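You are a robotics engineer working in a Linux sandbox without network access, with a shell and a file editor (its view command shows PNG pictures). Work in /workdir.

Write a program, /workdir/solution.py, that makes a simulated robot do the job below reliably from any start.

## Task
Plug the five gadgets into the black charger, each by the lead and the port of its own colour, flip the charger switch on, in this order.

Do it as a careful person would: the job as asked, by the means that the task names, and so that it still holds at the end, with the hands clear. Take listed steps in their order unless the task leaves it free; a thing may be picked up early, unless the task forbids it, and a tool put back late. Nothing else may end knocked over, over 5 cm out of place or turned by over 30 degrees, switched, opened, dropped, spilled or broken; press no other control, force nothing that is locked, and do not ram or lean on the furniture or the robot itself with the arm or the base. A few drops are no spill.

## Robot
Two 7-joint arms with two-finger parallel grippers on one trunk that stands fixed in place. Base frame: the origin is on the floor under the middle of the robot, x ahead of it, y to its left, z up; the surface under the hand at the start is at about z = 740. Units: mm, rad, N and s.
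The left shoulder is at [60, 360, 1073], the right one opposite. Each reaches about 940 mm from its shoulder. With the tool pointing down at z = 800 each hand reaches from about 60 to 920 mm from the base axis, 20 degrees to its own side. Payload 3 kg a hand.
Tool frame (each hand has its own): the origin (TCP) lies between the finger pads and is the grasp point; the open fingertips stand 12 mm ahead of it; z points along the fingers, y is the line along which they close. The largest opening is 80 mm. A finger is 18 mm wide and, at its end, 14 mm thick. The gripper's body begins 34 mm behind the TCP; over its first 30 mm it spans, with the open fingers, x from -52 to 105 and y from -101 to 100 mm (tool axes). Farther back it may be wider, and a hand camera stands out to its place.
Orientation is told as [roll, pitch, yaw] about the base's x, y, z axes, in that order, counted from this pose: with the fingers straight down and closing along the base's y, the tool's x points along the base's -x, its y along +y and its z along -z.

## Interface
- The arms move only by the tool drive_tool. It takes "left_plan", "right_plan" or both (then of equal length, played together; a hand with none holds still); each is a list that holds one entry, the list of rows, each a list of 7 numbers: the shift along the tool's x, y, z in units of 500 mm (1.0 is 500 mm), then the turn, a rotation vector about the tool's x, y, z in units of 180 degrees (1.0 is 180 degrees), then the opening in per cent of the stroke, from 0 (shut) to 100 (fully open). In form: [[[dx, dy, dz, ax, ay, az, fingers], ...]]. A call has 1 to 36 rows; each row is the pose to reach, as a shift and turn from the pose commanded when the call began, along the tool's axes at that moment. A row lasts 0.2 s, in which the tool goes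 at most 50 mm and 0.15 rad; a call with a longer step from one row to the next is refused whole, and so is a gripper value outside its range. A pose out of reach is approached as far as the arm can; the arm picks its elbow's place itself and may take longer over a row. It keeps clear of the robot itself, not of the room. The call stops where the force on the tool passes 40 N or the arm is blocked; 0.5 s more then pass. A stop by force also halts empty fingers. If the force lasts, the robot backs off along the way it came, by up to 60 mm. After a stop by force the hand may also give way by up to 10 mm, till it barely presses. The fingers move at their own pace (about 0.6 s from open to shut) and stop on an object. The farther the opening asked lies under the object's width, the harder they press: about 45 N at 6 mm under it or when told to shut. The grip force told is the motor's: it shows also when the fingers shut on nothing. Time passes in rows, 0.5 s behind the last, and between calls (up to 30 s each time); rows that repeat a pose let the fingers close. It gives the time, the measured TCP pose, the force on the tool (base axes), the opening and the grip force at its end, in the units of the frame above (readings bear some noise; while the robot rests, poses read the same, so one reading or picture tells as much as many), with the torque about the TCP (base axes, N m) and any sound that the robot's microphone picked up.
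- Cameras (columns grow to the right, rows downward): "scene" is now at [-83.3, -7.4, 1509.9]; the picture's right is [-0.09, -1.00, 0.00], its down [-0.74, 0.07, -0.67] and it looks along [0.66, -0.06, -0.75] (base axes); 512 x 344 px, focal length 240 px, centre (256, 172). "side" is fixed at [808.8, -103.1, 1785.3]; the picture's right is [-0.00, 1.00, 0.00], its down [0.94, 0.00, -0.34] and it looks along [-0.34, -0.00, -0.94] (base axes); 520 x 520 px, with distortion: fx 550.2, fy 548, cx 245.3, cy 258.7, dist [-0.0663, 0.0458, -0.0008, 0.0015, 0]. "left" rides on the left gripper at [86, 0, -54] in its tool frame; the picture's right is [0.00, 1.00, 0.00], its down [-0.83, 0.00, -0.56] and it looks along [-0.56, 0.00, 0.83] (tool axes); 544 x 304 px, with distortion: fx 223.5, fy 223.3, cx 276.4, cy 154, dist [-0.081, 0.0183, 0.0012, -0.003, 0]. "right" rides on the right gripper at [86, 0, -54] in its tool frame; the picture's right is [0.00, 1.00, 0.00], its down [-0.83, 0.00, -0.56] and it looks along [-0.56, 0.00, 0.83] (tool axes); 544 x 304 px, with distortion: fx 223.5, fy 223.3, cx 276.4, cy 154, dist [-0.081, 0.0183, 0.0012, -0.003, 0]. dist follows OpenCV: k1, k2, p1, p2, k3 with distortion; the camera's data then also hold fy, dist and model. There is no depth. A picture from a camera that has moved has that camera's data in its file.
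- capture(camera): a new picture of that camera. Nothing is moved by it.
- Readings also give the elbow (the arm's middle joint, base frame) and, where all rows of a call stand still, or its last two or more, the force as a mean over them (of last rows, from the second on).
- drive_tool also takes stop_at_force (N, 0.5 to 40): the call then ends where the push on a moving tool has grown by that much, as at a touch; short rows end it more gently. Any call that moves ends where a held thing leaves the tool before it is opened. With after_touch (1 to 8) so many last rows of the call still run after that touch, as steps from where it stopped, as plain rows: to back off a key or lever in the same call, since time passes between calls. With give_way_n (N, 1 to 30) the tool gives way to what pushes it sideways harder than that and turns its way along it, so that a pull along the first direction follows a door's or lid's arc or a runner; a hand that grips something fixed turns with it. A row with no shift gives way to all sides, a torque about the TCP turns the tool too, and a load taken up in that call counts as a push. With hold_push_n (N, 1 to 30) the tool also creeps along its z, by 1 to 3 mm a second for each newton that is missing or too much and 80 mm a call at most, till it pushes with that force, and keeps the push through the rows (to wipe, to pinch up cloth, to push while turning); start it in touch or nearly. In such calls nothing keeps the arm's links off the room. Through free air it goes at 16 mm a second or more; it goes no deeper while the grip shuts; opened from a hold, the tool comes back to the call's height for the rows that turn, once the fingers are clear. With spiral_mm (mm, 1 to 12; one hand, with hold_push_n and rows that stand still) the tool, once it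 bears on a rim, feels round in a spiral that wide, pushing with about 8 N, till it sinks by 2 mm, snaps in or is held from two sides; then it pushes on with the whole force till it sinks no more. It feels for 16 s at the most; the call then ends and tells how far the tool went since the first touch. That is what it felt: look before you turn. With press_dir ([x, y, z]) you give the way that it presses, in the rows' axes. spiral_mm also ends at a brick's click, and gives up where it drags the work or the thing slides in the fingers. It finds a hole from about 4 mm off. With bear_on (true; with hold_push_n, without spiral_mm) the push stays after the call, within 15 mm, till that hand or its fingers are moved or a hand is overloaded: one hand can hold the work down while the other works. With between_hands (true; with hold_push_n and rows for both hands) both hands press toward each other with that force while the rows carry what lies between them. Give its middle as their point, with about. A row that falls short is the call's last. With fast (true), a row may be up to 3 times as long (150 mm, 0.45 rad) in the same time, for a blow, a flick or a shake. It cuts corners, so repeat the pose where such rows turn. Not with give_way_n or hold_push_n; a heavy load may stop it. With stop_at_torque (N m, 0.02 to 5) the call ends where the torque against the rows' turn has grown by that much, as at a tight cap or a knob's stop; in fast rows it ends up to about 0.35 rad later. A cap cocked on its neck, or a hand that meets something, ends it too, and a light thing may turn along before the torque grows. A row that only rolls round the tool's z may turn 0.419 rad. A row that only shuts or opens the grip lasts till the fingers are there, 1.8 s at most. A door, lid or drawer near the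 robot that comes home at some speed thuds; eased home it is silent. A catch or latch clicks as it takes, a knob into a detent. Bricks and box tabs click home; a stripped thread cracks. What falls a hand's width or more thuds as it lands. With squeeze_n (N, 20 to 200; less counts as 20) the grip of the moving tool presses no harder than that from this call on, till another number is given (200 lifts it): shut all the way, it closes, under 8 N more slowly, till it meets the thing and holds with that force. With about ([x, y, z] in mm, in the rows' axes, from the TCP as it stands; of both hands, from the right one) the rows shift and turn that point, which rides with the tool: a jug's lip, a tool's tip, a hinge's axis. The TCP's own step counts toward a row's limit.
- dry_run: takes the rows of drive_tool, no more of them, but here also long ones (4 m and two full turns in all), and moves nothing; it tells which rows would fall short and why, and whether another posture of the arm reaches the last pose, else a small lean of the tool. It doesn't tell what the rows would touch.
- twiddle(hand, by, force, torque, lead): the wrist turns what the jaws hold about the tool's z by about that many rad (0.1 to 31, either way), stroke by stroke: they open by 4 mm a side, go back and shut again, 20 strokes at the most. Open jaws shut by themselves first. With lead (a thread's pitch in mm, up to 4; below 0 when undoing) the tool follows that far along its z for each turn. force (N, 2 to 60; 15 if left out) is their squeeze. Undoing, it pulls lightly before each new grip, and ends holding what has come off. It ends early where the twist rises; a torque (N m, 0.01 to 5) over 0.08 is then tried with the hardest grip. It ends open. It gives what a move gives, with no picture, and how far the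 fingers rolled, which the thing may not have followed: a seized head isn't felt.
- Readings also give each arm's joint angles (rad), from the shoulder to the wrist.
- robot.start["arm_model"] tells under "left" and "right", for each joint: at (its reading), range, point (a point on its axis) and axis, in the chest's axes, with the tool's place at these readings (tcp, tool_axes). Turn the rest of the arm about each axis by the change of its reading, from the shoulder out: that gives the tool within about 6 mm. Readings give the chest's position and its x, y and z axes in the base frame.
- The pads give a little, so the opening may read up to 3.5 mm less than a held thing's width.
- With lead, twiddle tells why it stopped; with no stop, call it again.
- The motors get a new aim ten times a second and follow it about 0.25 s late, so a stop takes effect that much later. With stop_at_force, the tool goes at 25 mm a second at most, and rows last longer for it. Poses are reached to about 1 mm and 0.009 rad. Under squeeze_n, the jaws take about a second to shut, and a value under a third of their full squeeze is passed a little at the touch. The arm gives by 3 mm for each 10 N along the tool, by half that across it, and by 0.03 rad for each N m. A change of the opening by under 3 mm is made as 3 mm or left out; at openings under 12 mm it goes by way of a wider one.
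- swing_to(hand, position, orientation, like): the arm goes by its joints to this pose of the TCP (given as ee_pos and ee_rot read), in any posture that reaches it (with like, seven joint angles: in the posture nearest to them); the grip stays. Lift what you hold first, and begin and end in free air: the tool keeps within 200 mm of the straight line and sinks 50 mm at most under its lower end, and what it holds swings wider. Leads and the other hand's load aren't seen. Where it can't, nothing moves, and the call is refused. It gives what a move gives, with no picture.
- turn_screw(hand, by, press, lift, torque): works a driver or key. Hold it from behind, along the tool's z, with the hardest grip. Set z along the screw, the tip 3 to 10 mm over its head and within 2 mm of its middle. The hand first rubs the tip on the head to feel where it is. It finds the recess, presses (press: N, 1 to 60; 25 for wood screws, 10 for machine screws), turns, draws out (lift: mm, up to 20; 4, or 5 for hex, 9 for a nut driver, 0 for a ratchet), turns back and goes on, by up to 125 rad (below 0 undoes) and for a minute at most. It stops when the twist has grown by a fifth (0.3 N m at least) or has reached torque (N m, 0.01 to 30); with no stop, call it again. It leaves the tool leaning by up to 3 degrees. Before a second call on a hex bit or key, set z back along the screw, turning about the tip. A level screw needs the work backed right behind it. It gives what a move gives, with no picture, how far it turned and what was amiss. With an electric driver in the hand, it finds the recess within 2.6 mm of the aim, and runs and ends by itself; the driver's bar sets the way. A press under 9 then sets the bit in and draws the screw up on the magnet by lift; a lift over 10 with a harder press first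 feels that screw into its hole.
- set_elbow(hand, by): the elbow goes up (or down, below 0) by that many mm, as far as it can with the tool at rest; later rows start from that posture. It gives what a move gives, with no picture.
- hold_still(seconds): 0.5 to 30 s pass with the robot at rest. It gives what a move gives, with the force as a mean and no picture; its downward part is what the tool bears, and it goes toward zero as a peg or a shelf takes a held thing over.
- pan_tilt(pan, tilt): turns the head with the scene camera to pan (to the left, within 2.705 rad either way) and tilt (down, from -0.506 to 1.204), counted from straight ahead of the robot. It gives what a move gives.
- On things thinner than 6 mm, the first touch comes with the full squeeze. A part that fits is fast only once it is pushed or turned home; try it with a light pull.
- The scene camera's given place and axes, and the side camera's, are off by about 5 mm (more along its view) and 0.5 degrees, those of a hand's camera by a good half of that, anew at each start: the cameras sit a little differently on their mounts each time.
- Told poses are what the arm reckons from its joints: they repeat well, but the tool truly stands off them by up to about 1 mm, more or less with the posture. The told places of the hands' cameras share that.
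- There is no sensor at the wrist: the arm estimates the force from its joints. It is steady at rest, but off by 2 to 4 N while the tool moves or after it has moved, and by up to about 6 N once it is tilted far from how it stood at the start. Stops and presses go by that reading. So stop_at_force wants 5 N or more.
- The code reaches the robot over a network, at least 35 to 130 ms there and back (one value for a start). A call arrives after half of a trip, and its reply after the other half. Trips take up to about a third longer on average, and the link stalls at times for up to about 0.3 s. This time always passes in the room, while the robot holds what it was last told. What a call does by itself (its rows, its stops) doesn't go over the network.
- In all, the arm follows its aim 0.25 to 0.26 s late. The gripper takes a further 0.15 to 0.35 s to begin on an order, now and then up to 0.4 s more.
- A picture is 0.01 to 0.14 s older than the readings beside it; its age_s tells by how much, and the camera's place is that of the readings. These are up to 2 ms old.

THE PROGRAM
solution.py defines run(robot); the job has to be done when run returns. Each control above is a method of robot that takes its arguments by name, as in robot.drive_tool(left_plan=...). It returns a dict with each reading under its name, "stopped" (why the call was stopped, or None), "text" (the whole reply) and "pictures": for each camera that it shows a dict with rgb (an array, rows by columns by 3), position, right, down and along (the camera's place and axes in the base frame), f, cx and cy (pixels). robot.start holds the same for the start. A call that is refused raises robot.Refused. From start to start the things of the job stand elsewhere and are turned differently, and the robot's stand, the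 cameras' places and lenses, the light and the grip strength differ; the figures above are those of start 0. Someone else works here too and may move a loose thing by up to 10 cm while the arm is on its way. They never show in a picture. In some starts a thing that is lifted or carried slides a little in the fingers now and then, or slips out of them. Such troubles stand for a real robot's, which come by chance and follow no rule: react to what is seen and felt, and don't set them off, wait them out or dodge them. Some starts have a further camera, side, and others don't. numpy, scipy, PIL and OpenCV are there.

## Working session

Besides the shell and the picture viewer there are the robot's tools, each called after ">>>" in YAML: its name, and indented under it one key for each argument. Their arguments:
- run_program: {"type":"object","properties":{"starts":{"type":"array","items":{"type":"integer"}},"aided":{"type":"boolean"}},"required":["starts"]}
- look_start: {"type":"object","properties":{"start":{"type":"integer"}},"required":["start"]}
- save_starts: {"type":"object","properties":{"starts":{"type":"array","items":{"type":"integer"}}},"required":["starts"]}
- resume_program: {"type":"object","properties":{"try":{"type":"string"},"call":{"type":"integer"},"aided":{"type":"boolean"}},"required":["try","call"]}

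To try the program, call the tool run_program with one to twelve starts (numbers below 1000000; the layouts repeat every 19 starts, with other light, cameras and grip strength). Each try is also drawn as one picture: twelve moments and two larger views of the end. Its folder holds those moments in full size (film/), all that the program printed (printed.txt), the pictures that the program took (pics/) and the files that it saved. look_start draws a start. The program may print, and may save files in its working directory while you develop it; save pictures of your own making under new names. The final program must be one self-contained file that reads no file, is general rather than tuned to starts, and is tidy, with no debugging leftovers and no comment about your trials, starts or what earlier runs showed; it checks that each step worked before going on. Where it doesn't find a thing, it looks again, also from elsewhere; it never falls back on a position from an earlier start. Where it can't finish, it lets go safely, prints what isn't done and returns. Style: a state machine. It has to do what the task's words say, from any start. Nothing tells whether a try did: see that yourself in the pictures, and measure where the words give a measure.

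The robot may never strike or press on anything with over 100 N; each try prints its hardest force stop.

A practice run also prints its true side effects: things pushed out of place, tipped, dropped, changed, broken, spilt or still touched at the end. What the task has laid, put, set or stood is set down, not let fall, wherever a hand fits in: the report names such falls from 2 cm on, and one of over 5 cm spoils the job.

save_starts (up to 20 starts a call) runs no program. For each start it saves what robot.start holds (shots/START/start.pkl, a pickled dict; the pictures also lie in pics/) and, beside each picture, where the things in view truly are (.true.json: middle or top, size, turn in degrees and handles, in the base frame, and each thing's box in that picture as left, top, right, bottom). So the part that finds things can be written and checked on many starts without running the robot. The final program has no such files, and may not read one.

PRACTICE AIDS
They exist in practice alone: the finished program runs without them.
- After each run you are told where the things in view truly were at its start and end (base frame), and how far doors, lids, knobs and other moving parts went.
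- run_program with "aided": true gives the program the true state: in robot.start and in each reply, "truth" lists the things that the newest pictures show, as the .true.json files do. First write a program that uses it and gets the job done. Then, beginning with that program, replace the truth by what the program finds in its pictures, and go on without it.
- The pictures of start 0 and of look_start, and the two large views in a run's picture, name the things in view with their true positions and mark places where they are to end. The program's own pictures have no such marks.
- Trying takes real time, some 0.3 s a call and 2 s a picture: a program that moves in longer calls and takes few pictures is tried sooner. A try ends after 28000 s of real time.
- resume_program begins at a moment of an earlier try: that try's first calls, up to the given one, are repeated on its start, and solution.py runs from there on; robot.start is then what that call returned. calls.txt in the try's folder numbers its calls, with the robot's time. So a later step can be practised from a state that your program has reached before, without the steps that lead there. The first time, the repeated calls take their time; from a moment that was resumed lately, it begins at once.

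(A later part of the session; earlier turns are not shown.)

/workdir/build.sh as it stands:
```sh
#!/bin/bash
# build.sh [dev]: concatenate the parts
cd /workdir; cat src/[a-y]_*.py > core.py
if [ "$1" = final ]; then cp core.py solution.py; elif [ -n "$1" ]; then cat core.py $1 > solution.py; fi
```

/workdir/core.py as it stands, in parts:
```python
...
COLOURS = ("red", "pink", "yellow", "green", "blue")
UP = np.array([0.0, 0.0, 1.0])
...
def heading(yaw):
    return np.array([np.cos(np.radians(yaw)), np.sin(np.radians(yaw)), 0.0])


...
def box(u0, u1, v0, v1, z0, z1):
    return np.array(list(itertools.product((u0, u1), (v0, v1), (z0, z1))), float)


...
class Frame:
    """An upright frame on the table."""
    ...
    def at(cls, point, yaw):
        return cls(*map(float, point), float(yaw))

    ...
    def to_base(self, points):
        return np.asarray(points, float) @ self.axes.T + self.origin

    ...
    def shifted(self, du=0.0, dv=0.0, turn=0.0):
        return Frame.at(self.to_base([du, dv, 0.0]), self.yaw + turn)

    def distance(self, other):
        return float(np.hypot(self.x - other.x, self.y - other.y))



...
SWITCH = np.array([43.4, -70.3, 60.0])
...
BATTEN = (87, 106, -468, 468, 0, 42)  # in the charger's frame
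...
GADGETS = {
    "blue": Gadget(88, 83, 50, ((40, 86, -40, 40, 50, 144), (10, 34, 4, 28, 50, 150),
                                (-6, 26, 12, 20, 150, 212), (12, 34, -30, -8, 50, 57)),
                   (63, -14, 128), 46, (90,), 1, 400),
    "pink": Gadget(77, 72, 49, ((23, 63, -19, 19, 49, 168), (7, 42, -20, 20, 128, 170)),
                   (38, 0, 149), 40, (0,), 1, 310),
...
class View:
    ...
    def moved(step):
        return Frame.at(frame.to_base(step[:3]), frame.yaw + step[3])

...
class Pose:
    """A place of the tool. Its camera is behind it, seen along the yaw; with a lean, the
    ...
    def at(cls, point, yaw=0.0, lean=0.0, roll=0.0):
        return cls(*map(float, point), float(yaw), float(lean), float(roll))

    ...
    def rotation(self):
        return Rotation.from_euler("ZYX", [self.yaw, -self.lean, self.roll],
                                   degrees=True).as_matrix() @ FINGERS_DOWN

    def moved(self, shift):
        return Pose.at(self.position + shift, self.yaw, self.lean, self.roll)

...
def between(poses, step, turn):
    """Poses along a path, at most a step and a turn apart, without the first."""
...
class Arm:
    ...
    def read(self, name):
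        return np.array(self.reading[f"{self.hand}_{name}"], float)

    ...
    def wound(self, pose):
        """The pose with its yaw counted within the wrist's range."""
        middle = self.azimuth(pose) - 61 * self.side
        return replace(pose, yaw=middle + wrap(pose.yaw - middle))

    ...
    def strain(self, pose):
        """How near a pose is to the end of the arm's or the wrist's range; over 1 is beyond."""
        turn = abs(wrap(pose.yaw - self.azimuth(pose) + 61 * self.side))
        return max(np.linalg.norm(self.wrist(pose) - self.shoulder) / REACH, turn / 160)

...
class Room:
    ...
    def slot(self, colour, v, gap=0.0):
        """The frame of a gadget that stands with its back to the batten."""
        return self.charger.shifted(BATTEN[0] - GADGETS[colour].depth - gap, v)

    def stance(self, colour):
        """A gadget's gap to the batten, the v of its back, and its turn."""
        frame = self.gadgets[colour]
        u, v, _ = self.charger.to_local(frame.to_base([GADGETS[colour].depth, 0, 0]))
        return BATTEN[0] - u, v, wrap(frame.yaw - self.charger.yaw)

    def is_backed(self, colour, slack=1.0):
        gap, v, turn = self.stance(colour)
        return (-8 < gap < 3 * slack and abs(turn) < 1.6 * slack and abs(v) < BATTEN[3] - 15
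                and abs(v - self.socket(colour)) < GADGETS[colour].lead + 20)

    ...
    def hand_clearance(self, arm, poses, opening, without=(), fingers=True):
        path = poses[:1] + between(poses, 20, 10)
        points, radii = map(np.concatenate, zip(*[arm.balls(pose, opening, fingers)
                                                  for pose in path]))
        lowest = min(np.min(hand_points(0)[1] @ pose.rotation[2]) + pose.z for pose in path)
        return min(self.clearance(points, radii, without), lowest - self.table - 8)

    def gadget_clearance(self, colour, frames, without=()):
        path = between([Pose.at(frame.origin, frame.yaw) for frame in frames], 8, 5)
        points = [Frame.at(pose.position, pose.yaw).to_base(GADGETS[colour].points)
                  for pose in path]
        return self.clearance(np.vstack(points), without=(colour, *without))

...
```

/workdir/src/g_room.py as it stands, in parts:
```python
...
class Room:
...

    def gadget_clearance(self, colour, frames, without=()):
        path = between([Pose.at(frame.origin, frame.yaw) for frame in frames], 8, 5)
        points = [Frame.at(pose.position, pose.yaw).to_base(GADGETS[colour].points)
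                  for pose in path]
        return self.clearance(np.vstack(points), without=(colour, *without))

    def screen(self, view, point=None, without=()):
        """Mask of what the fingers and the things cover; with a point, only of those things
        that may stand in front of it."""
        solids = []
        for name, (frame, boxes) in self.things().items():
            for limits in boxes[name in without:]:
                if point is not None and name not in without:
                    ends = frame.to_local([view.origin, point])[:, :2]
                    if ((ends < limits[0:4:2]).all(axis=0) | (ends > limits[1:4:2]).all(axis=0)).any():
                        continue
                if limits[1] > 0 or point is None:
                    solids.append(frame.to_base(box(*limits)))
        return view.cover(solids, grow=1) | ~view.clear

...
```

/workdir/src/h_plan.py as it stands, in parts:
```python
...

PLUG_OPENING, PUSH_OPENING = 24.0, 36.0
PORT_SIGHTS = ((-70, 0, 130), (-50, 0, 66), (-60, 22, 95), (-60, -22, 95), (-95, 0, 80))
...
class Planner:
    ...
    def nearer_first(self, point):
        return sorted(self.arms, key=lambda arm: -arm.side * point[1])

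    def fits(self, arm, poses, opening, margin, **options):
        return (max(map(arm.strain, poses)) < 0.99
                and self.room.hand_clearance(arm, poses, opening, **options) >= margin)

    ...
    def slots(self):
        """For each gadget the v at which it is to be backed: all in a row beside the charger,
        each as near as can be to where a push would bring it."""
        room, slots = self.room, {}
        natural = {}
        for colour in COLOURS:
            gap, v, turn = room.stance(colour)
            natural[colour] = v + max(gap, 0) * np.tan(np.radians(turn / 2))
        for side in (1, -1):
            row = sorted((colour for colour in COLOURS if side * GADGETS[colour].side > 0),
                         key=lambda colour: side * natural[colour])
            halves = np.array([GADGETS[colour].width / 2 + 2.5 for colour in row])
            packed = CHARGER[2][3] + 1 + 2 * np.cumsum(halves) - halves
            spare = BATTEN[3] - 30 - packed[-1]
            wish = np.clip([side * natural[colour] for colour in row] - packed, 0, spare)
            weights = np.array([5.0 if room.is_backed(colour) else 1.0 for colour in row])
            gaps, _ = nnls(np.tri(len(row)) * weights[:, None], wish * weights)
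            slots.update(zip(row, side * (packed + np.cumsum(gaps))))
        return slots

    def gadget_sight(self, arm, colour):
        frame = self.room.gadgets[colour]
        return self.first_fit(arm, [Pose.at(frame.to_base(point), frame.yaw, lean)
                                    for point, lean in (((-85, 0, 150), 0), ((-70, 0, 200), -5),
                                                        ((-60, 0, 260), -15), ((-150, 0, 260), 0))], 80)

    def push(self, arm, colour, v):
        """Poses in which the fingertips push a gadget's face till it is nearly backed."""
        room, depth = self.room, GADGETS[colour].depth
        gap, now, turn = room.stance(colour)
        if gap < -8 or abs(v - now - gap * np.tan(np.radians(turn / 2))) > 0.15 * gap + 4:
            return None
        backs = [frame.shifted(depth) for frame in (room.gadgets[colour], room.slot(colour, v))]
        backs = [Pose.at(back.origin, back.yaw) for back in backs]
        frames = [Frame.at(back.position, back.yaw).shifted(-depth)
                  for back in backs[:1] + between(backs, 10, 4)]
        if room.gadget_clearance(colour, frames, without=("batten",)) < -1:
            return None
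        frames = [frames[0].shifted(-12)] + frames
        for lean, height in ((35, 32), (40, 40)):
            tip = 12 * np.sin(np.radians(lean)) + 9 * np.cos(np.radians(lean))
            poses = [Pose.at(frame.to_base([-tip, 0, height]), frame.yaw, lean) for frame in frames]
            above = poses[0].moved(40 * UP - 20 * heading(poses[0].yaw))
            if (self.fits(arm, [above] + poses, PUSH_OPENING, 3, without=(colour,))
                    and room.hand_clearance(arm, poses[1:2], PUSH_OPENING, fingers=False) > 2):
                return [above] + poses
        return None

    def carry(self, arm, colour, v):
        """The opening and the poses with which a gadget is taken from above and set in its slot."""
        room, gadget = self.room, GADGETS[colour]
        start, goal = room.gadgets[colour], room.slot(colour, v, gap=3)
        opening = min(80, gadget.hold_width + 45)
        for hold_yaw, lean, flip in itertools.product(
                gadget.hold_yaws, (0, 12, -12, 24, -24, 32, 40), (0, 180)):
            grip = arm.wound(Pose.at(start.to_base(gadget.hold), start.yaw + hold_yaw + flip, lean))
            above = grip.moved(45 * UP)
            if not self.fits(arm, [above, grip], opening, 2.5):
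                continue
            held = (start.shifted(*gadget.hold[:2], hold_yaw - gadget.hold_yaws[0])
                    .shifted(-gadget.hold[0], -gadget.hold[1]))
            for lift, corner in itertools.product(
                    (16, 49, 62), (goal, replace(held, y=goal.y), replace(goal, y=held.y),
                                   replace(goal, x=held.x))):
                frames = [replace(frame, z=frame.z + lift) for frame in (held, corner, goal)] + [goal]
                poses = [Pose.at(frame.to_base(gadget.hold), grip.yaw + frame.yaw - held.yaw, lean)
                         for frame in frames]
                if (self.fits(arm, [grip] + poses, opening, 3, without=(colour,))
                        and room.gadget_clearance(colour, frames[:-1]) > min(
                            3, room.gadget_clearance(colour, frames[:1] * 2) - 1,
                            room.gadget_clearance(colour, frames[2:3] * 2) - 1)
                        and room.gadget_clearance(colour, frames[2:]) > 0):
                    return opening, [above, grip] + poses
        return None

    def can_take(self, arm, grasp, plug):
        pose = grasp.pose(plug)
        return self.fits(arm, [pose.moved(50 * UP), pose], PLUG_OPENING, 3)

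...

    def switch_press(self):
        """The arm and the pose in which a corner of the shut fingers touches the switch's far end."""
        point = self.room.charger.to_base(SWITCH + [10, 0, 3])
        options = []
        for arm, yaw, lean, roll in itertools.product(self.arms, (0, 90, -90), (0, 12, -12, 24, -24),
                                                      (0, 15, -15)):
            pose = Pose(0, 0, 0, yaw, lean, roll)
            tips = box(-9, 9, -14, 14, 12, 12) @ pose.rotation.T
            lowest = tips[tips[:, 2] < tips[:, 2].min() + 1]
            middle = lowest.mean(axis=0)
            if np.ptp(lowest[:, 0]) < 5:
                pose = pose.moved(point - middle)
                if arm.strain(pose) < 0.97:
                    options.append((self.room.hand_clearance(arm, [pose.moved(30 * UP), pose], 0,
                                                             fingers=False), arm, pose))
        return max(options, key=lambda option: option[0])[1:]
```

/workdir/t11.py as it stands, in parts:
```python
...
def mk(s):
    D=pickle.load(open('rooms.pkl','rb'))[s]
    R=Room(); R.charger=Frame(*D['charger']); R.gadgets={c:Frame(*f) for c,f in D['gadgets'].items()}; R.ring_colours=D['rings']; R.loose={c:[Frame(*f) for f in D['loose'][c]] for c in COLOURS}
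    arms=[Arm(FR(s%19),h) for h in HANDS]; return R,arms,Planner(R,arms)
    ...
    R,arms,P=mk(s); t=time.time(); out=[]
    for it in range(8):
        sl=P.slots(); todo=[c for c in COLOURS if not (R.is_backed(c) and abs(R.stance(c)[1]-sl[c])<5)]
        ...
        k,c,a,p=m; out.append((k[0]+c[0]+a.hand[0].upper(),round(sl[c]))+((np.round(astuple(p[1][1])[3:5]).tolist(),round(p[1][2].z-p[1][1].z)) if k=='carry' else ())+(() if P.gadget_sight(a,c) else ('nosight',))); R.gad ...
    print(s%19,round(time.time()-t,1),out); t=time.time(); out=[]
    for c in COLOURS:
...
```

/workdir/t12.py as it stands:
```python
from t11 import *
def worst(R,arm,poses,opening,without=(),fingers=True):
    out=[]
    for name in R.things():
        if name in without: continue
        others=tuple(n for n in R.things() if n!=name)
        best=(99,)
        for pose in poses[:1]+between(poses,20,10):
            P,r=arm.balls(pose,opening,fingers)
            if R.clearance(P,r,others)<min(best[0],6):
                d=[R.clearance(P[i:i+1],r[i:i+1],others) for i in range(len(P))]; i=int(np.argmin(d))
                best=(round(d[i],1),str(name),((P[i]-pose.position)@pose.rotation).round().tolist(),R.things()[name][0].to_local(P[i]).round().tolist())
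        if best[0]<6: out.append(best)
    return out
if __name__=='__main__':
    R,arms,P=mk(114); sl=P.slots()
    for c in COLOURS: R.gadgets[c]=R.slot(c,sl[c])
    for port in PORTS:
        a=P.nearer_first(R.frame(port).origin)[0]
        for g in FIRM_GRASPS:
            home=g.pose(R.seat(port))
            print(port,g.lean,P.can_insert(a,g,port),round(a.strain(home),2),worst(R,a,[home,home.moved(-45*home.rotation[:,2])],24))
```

```bash
cd /workdir; python - <<'E'
p='/workdir/src/h_plan.py'; s=open(p).read()
a=s.index("    def push(self"); b=s.index("    def carry(self")
s=s[:a]+'''    def push(self, arm, colour, v):
        """Poses in which the fingertips push a gadget's face toward its slot, as far as its
        neighbours leave room for the hand, and the gap to the batten that is then left."""
        room, depth = self.room, GADGETS[colour].depth
        gap, now, turn = room.stance(colour)
        if gap < -8 or abs(v - now - gap * np.tan(np.radians(turn / 2))) > 0.15 * gap + 4:
            return None
        backs = [frame.shifted(depth) for frame in (room.gadgets[colour], room.slot(colour, v))]
        backs = [Pose.at(back.origin, back.yaw) for back in backs]
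        frames = [Frame.at(back.position, back.yaw).shifted(-depth)
                  for back in backs[:1] + between(backs, 4, 2)]
        if room.gadget_clearance(colour, frames, without=("batten",)) < -1:
            return None
        tip = 12 * np.sin(np.radians(PUSH_LEAN)) + 9 * np.cos(np.radians(PUSH_LEAN))
        poses = [Pose.at(frame.to_base([-tip, 0, 38]), frame.yaw, PUSH_LEAN)
                 for frame in [frames[0].shifted(-12)] + frames]
        poses.insert(0, poses[0].moved(40 * UP - 20 * heading(poses[0].yaw)))
        clear = list(itertools.takewhile(
            lambda pose: self.fits(arm, [pose], PUSH_OPENING, 2, without=(colour,)), poses))
        left = gap * (len(poses) - len(clear)) / (len(poses) - 3)
        return (clear, left) if len(clear) >= min(len(poses), 6) else None

'''+s[b:]
a=s.index("    def switch_press(self")
s=s[:a]+'''    def switch_press(self):
        """The arm and the pose in which the shut fingers touch only the switch's far end."""
        point, options = self.room.charger.to_base(SWITCH + [10, 0, 2]), []
        for arm, yaw, lean in itertools.product(self.arms, (0, -30, -45, -60, -90, 90),
                                                (-24, -12, 12, 24, 32)):
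            pose = Pose(0, 0, 0, yaw, lean)
            tips = box(-9, 9, -14, 14, 12, 12) @ pose.rotation.T
            tips = tips[tips[:, 2] < tips[:, 2].min() + 1]
            pose = pose.moved(point - tips[tips[:, 0] < tips[:, 0].min() + 1].mean(axis=0))
            if arm.strain(pose) < 0.98:
                room = self.room.hand_clearance(arm, [pose.moved(30 * UP), pose], 0, fingers=False)
                options.append((min(room, 15) - 0.1 * abs(lean) - 20 * arm.strain(pose), arm, pose))
        return max(options, key=lambda option: option[0])[1:]
'''
s=s.replace("PLUG_OPENING, PUSH_OPENING = 24.0, 36.0","PLUG_OPENING, PUSH_OPENING, PUSH_LEAN = 24.0, 36.0, 40.0")
open(p,'w').write(s)
p='/workdir/t11.py'; s=open(p).read()
a=s.index("    for it in range(8)"); b=s.index("    print(s%19,round")
s=s[:a]+'''    for it in range(18):
        sl=P.slots(); todo=[c for c in COLOURS if not (R.is_backed(c) and abs(R.stance(c)[1]-sl[c])<5)]
        if not todo: break
        ps=[(p[1]>0,p[1]-R.stance(c)[0],c,a,p) for c in todo for a in P.nearer_first(R.gadgets[c].origin) if (p:=P.push(a,c,sl[c]))]
        if ps:
            _,_,c,a,(poses,left)=min(ps,key=lambda t:t[:2]); out.append('p'+c[0]+a.hand[0].upper()+f'{left:.0f}')
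            f=Frame(poses[-1].x,poses[-1].y,740,poses[-1].yaw).shifted(14.6); R.gadgets[c]=f; continue
        m=next(((c,a,p) for c in todo for a in P.nearer_first(R.gadgets[c].origin) if (p:=P.carry(a,c,sl[c]))),None)
        if not m: out.append(('STUCK',todo)); break
        c,a,p=m; out.append(('C'+c[0]+a.hand[0].upper(),round(sl[c]),np.round(astuple(p[1][1])[3:5]).tolist(),round(p[1][2].z-p[1][1].z))+(() if P.gadget_sight(a,c) else ('nosight',))); R.gadgets[c]=R.slot(c,sl[c])
'''+s[b:]
open(p,'w').write(s)
E
./build.sh; timeout 300 python t11.py
```

```text
0 0.1 ['pgR0', 'pbL0', 'prR0', 'ppL0']
     0.8 rC:L24 L24 |rG:rl0 rl0 |pC:R24 R24 |pG:R24 R24 |yC:rl10 rl20 |yG:rl10 rl20 |gC:L24 L24 |gG:rl0 rl0 |bC:R24 R24 |bG:rl0f rl0f  right (-60.0, 12.0, 0.0) 14
1 0.3 ['pbL0', 'prR0', 'ppL0', 'pgR0', ('CyR', -162, [85.0, -12.0], 16)]
     0.6 rC:L24 L24 |rG:rl0 rl0 |pC:R24 R24 |pG:R24 R24 |yC:L24 rl10 |yG:L28 rl10 |gC:L24 L24 |gG:L28 L28 |bC:R24 R24 |bG:rl0 rl0  left (-60.0, 24.0, 0.0) 17
2 0.3 ['pbL0', 'prR0', 'ppL0', 'pyR8', 'pgR0', 'pyR0']
     0.5 rC:L24 L24 |rG:rl0 rl0 |pC:R24 R24 |pG:R24 R24 |yC:L24 rl10 |yG:rl0 rl10 |gC:L24 L24 |gG:rl0 rl0 |bC:R24 R24 |bG:R28 R28  right (-60.0, 12.0, 0.0) 30
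3 0.2 ['prR0', 'pgR0', 'ppL11', 'pbL0', 'ppL0', ('STUCK', ['yellow'])]
     0.9 rC:L24 L24 |rG:rl0 rl0 |pC:R24 rl10f |pG:R24 rl10f |yC:rl10 rl10 |yG:rl10NOPLACE rl10NOPLACE |gC:L24 L24 |gG:rl0 rl0 |bC:R24 R24 |bG:rl0f rl0f  right (0.0, 12.0, 0.0) 30
4 0.2 ['ppL0', 'pbL0', 'prR0', 'pyR8', 'pgR0', 'pyR0']
     0.9 rC:L24 rl10 |rG:rl0 rl10 |pC:rl10f rl20f |pG:rl10f rl20f |yC:L24 L28 |yG:L28 L28 |gC:L24 L24 |gG:L28 L28 |bC:R24 R24 |bG:R28 R28  left (-60.0, 24.0, 0.0) 17
5 0.2 ['ppL0', 'prR0', 'pbL0', ('CyR', -162, [105.0, -12.0], 16), 'pgR0']
     0.4 rC:L24 L24 |rG:rl0 rl0 |pC:R24 R24 |pG:R24 R24 |yC:L24 L28 |yG:L28 L28 |gC:L24 L24 |gG:rl0 rl0 |bC:R24 R24 |bG:rl0f rl0f  left (-60.0, 24.0, 0.0) 17
6 0.1 ['ppL0', 'pgR0', 'pbL0', 'prR0', 'pyR0']
     0.7 rC:L24 L24 |rG:rl0 rl0 |pC:R24 R28 |pG:rl0f rl10f |yC:L24 rl10 |yG:L28 rl10 |gC:L24 L24 |gG:rl0 rl0 |bC:R24 R24 |bG:rl0 rl0f  left (-45.0, 32.0, 0.0) 11
7 0.2 ['ppL0', 'pbL0', 'pyR8', ('CyR', -163, [92.0, -12.0], 16), ('CgR', -257, [13.0, 0.0], 16), ('STUCK', ['red'])]
     0.6 rC:L24 L24 |rG:rl0NOPLACE rl0NOPLACE |pC:R24 R24 |pG:R24 R24 |yC:L24 rl10 |yG:R28 rl10 |gC:L24 L24 |gG:rl0 rl0 |bC:R24 R24 |bG:rl0 rl0  right (-45.0, 32.0, 0.0) 9
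8 0.2 ['pgR0', 'pbL0', 'ppL0', 'pyR0', 'prR0']
     0.7 rC:L24 L24 |rG:rl0 rl0 |pC:R24 rl0 |pG:rl0 rl0 |yC:L24 rl10 |yG:rl0 rl10 |gC:L24 L24 |gG:rl0 rl0 |bC:R24 R24 |bG:rl0f rl0f  left (-45.0, 32.0, 0.0) 11
9 0.2 ['pbL0', 'ppL0', 'pgR15', 'pyR0', 'pgR0', 'prR0']
     0.8 rC:L24 L24 |rG:rl0 rl0 |pC:rl10f rl20f |pG:rl10f rl20f |yC:L24 L24 |yG:rl0 rl0 |gC:L24 L24 |gG:rl0 rl0 |bC:R24 R24 |bG:R24 R24  right (-60.0, 24.0, 0.0) 24
```

```bash
cd /workdir; python - <<'E'
p='/workdir/src/h_plan.py'; s=open(p).read()
s=s.replace('''            weights = np.array([5.0 if room.is_backed(colour) else 1.0 for colour in row])
''','''            weights = np.array([5.0 if room.is_backed(colour) else
                                1.0 if room.stance(colour)[0] > 0 else 0.05 for colour in row])
''')
open(p,'w').write(s)
E
./build.sh; cat > t13.py <<'E'
from t12 import *
def why(s,colour):
    R,arms,P=mk(s); sl=P.slots()
    for c in COLOURS:
        if c!=colour: R.gadgets[c]=R.slot(c,sl[c])
    v=sl[colour]; gadget=GADGETS[colour]; start,goal=R.gadgets[colour],R.slot(colour,v,3); print(s%19,start,goal,sl)
    for arm in arms:
      for hy,lean,flip in itertools.product(gadget.hold_yaws,(0,12,-12,24,-24,32,40),(0,180)):
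        grip = arm.wound(Pose.at(start.to_base(gadget.hold), start.yaw + hy + flip, lean))
        held = (start.shifted(*gadget.hold[:2], hy - gadget.hold_yaws[0]).shifted(-gadget.hold[0], -gadget.hold[1]))
        end=Pose.at(goal.to_base(gadget.hold), grip.yaw + goal.yaw - held.yaw, lean)
        st=[round(arm.strain(p),2) for p in (grip,grip.moved(49*UP),end)]
        if max(st)<1.04: print(arm.hand,hy,lean,flip,round(grip.yaw),st,worst(R,arm,[grip],min(80,gadget.hold_width+45)),worst(R,arm,[end],min(80,gadget.hold_width+45),(colour,)))
why(117,'yellow'); why(121,'red')
E
python t13.py
```

```text
3 Frame(x=810.2520414462165, y=-48.63133170699879, z=740.0, yaw=-12.170629016475203) Frame(x=677.1944626995594, y=-162.0732852298552, z=740.0, yaw=0.11692902277954552) {'pink': np.float64(178.7607349314095), 'blue': np.float64(284.5627952305114), 'yellow': np.float64(-162.50000000000014), 'green': np.float64(-282.49504850743926), 'red': np.float64(-399.22736519313474)}
right 90 12 0 78 [np.float64(1.02), np.float64(1.02), np.float64(0.81)] [(4.7, 'yellow', [-9.0, 40.0, -6.0], [-5.0, 8.0, 119.0])] [(-10.7, 'green', [96.0, 14.0, -47.0], [23.0, 16.0, 137.0])]
right 90 24 0 78 [np.float64(1.0), np.float64(0.99), np.float64(0.8)] [(4.7, 'yellow', [-9.0, 40.0, 10.0], [-5.0, 12.0, 106.0])] [(-23.0, 'green', [102.0, -0.0, -56.0], [37.0, 4.0, 121.0])]
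right 90 32 0 78 [np.float64(0.98), np.float64(0.98), np.float64(0.8)] [(0.7, 'yellow', [21.0, -30.0, -34.0], [65.0, -36.0, 129.0])] [(-23.2, 'green', [102.0, -0.0, -56.0], [37.0, 4.0, 104.0])]
right 90 40 0 78 [np.float64(0.97), np.float64(0.97), np.float64(0.8)] [(-4.1, 'yellow', [21.0, 18.0, -34.0], [17.0, -38.0, 124.0])] [(-26.0, 'green', [89.0, 0.0, -79.0], [37.0, 1.0, 114.0])]
7 Frame(x=908.6721782263226, y=-347.4188201757902, z=740.0, yaw=-7.635822133792083) Frame(x=772.3097062827719, y=-398.7338216747738, z=740.0, yaw=0.2313792693507432) {'pink': np.float64(170.06179643237505), 'blue': np.float64(282.5361016132093), 'yellow': np.float64(-162.5), 'green': np.float64(-268.7535074864069), 'red': np.float64(-347.7535074864069)}
right 55 32 0 47 [np.float64(1.03), np.float64(1.03), np.float64(0.95)] [] []
right 55 40 0 47 [np.float64(1.01), np.float64(1.01), np.float64(0.96)] [(5.5, 'red', [21.0, -18.0, -34.0], [33.0, -41.0, 196.0])] []
right 40 24 0 32 [np.float64(1.03), np.float64(1.03), np.float64(0.94)] [(1.9, 'red', [-9.0, 28.0, 10.0], [31.0, 30.0, 178.0])] []
right 40 -24 180 212 [np.float64(1.03), np.float64(1.03), np.float64(0.94)] [(1.9, 'red', [9.0, -28.0, 10.0], [31.0, 30.0, 178.0])] []
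right 40 32 0 32 [np.float64(1.0), np.float64(1.0), np.float64(0.95)] [(1.4, 'red', [-9.0, 29.0, 10.0], [32.0, 30.0, 179.0])] []
right 40 40 0 32 [np.float64(0.98), np.float64(0.98), np.float64(0.96)] [(1.1, 'red', [-9.0, 28.0, 10.0], [32.0, 30.0, 181.0])] []
right 140 32 180 -48 [np.float64(1.03), np.float64(1.03), np.float64(0.93)] [(1.4, 'red', [-9.0, -29.0, 10.0], [32.0, -30.0, 179.0])] []
right 140 40 180 -48 [np.float64(1.01), np.float64(1.01), np.float64(0.94)] [(1.1, 'red', [-9.0, -29.0, 10.0], [32.0, -30.0, 181.0])] [(3.9, 'green', [86.0, -14.0, -53.0], [20.0, 21.0, 168.0])]
```

```bash
cd /workdir; python - <<'E'
p='/workdir/src/h_plan.py'; s=open(p).read()
a=s.index("    def carry(self"); b=s.index("    def can_take(self")
s=s[:a]+'''    def carry(self, arm, colour, goal):
        """Poses in which a gadget is approached from above, gripped, carried and set down."""
        room, gadget, start = self.room, GADGETS[colour], self.room.gadgets[colour]
        for hold_yaw, lean, flip in itertools.product(
                gadget.hold_yaws, (0, 12, -12, 24, -24, 28, 34, 40), (0, 180)):
            grip = arm.wound(Pose.at(start.to_base(gadget.hold), start.yaw + hold_yaw + flip, lean))
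            above = grip.moved(45 * UP)
            if not self.fits(arm, [above, grip], 80, 2):
                continue
            held = (start.shifted(*gadget.hold[:2], hold_yaw - gadget.hold_yaws[0])
                    .shifted(-gadget.hold[0], -gadget.hold[1]))
            for lift, corner in itertools.product(
                    (16, 50, 70), (goal, replace(held, y=goal.y), replace(goal, y=held.y),
                                   replace(goal, x=held.x))):
                frames = [replace(frame, z=frame.z + lift) for frame in (held, corner, goal)] + [goal]
                poses = [Pose.at(frame.to_base(gadget.hold), grip.yaw + frame.yaw - held.yaw, lean)
                         for frame in frames]
                margin = min([4] + [room.gadget_clearance(colour, [frame] * 2)
                                    for frame in frames[::2]]) - 1
                if (self.fits(arm, [grip] + poses, 80, 3, without=(colour,)) and margin > -3
                        and room.gadget_clearance(colour, frames[:-1]) > margin
                        and room.gadget_clearance(colour, frames[2:]) > 0):
                    return [above, grip] + poses
        return None

'''+s[b:]
s=s.replace('''    def push(self''','''    def stages(self, colour, v):
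        """Where a gadget may be set down: in its slot or, on the way there, behind the batten."""
        behind = self.room.slot(colour, v, BATTEN[0] - BATTEN[1] - GADGETS[colour].depth - 5)
        far = self.room.stance(colour)[0] < -8 and behind.distance(self.room.gadgets[colour]) > 15
        return [self.room.slot(colour, v, 3)] + [behind] * far

    def push(self''')
s=s.replace("[behind] * far","[behind] * bool(far)")
open(p,'w').write(s)
p='/workdir/t11.py'; s=open(p).read()
s=s.replace("m=next(((c,a,p) for c in todo for a in P.nearer_first(R.gadgets[c].origin) if (p:=P.carry(a,c,sl[c]))),None)","m=next(((c,a,p,g) for c in todo for g in P.stages(c,sl[c]) for a in P.nearer_first(R.gadgets[c].origin) if (p:=P.carry(a,c,g))),None)")
s=s.replace("c,a,p=m;","c,a,p,g=m;").replace("np.round(astuple(p[1][1])[3:5]).tolist(),round(p[1][2].z-p[1][1].z))","np.round(astuple(p[1])[3:5]).tolist(),round(p[2].z-p[1].z),round(max(map(a.strain,p)),3))").replace("; R.gadgets[c]=R.slot(c,sl[c])\n","; R.gadgets[c]=g\n")
open(p,'w').write(s)
E
./build.sh; timeout 300 python t11.py | grep -v rC
```

```text
0 0.1 ['pgR0', 'pbL0', 'prR0', 'ppL0']
1 0.3 ['pbL0', 'prR0', 'ppL0', 'pgR0', ('CyR', -162, [85.0, -12.0], 16, np.float64(0.875)), 'pyR0']
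2 0.2 ['pbL0', 'prR0', 'ppL0', 'pyR8', 'pgR0', 'pyR0']
3 0.5 ['prR0', 'pgR0', 'ppL11', 'pbL0', 'ppL0', ('CyR', -162, [78.0, 28.0], 16, np.float64(0.99)), ('CyR', -162, [90.0, -12.0], 50, np.float64(0.979)), 'pyR0']
4 0.2 ['ppL0', 'pbL0', 'prR0', 'pyR8', 'pgR0', 'pyR0']
5 0.2 ['ppL0', 'prR0', 'pbL0', ('CyR', -162, [105.0, -12.0], 16, np.float64(0.847)), 'pgR0', 'pyR0']
6 0.1 ['ppL0', 'pgR0', 'pbL0', 'prR0', 'pyR0']
7 0.3 ['ppL0', 'pbL0', 'pyR8', 'pgR0', 'pyR0', ('STUCK', ['red'])]
8 0.2 ['pgR0', 'pbL0', 'ppL0', 'pyR0', 'prR0']
9 0.2 ['pbL0', 'ppL0', 'pgR15', 'pyR0', 'pgR0', 'prR0']
```

```bash
cd /workdir; sed -i 's/min(80,gadget.hold_width+45)/80/g; s/(0,12,-12,24,-24,32,40)/(34,40,46)/; s/^why(117.*/why(121,"red")/' t13.py; python t13.py
```

```text
7 Frame(x=908.6721782263226, y=-347.4188201757902, z=740.0, yaw=-7.635822133792083) Frame(x=772.3097062827719, y=-398.7338216747738, z=740.0, yaw=0.2313792693507432) {'pink': np.float64(170.06179643237505), 'blue': np.float64(282.5361016132093), 'yellow': np.float64(-162.5), 'green': np.float64(-268.7535074864069), 'red': np.float64(-347.7535074864069)}
right 55 34 0 47 [np.float64(1.02), np.float64(1.02), np.float64(0.95)] [] []
right 55 40 0 47 [np.float64(1.01), np.float64(1.01), np.float64(0.96)] [(5.5, 'red', [21.0, -18.0, -34.0], [33.0, -41.0, 196.0])] []
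right 55 46 0 47 [np.float64(1.0), np.float64(1.0), np.float64(0.96)] [(1.7, 'red', [21.0, -18.0, -34.0], [32.0, -42.0, 192.0])] []
right 40 34 0 32 [np.float64(1.0), np.float64(1.0), np.float64(0.95)] [] []
right 40 40 0 32 [np.float64(0.98), np.float64(0.98), np.float64(0.96)] [] []
right 40 46 0 32 [np.float64(0.97), np.float64(0.97), np.float64(0.96)] [] []
right 140 34 180 -48 [np.float64(1.02), np.float64(1.03), np.float64(0.93)] [] []
right 140 40 180 -48 [np.float64(1.01), np.float64(1.01), np.float64(0.94)] [] [(3.9, 'green', [86.0, -14.0, -53.0], [20.0, 21.0, 168.0])]
right 140 46 180 -48 [np.float64(1.0), np.float64(1.0), np.float64(0.94)] [] [(-3.4, 'green', [96.0, -14.0, -47.0], [20.0, 21.0, 147.0])]
```

```bash
cd /workdir; python - <<'E'
p='/workdir/src/h_plan.py'; s=open(p).read()
a=s.index("    def carry(self"); b=s.index("    def can_take(self")
s=s[:a]+'''    def carry(self, arm, colour, goal):
        """Poses in which a gadget is approached from above, gripped, carried and set down."""
        gadget, start = GADGETS[colour], self.room.gadgets[colour]
        for hold_yaw, lean, flip in itertools.product(
                gadget.hold_yaws, (0, 12, -12, 24, -24, 28, 34, 40), (0, 180)):
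            grip = arm.wound(Pose.at(start.to_base(gadget.hold), start.yaw + hold_yaw + flip, lean))
            turn = goal.yaw - start.yaw + gadget.hold_yaws[0] - hold_yaw
            end = Pose.at(goal.to_base(gadget.hold), grip.yaw + turn, lean)
            if all(self.fits(arm, [pose.moved(45 * UP), pose], 80, 2, without=without)
                   for pose, without in ((grip, ()), (end, (colour,)))):
                if path := self.carrying_path(arm, colour, grip, end, goal):
                    return [grip.moved(45 * UP), grip] + path
        return None

    def carrying_path(self, arm, colour, grip, end, goal):
        """The lowest path with one corner on which the hand and the gadget in it stay clear."""
        hold = np.array(GADGETS[colour].hold)

        def clearance(*poses):
            yaws = [(pose, goal.yaw + pose.yaw - end.yaw) for pose in between(poses, 8, 5)]
            return self.room.gadget_clearance(colour, [
                Frame.at(pose.position - Frame(0, 0, 0, yaw).to_base(hold), yaw) for pose, yaw in yaws])

        corners = [end] + [
            replace(grip, x=grip.x + ahead * (end.x - grip.x), y=y + wide,
                    yaw=grip.yaw + turned * (end.yaw - grip.yaw))
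            for wide in (0, -20, 20) for ahead, y in ((0, end.y), (1, grip.y), (0.35, end.y))
            for turned in (1, 0.5, 0)]
        for lift, corner in itertools.product((16, 50, 70), corners):
            path = [pose.moved(lift * UP) for pose in (grip, corner, end)]
            margin = min(4, clearance(path[0], path[0]), clearance(path[2], path[2])) - 1
            if (margin > -3 and self.fits(arm, path, 80, 3, without=(colour,))
                    and clearance(*path) > margin and clearance(path[2], end) > 0):
                return path + [end]
        return None

'''+s[b:]
open(p,'w').write(s)
p='/workdir/src/g_room.py'; s=open(p).read()
a=s.index("    def gadget_clearance"); b=s.index("    def screen(")
s=s[:a]+'''    def gadget_clearance(self, colour, frames, without=()):
        points = np.vstack([frame.to_base(GADGETS[colour].points) for frame in frames])
        return self.clearance(points, without=(colour, *without))

'''+s[b:]
open(p,'w').write(s)
p='/workdir/t11.py'; s=open(p).read()
s=s.replace("round(max(map(a.strain,p)),3))","float(round(max(map(a.strain,p)),3)),[np.round(astuple(q)[:4]).tolist() for q in p[2:5]])")
open(p,'w').write(s)
E
./build.sh; timeout 300 python t11.py | grep -v rC | grep "'C\|STUCK"
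```

```text
1 0.1 ['pbL0', 'prR0', 'ppL0', 'pgR0', ('CyR', -162, [85.0, -12.0], 16, 0.875, [[623.0, -22.0, 867.0, 85.0], [623.0, -112.0, 867.0, 90.0], [712.0, -112.0, 867.0, 90.0]]), 'pyR0']
3 0.4 ['prR0', 'pgR0', 'ppL11', 'pbL0', 'ppL0', ('CyR', -162, [78.0, 28.0], 16, 0.99, [[845.0, -56.0, 867.0, 78.0], [810.0, -162.0, 867.0, 90.0], [810.0, -162.0, 867.0, 90.0]]), ('CyR', -162, [90.0, -12.0], 50, 0.979, [[810.0, -162.0, 901.0, 90.0], [712.0, -162.0, 901.0, 90.0], [712.0, -162.0, 901.0, 90.0]]), 'pyR0']
5 0.1 ['ppL0', 'prR0', 'pbL0', ('CyR', -162, [105.0, -12.0], 16, 0.847, [[639.0, -153.0, 867.0, 105.0], [711.0, -163.0, 867.0, 90.0], [711.0, -163.0, 867.0, 90.0]]), 'pgR0', 'pyR0']
7 0.7 ['ppL0', 'pbL0', 'pyR8', 'pgR0', 'pyR0', ('CrR', -348, [32.0, 40.0], 70, 0.984, [[948.0, -353.0, 993.0, 32.0], [901.0, -419.0, 993.0, 32.0], [812.0, -399.0, 993.0, 90.0]]), 'prR0']
```

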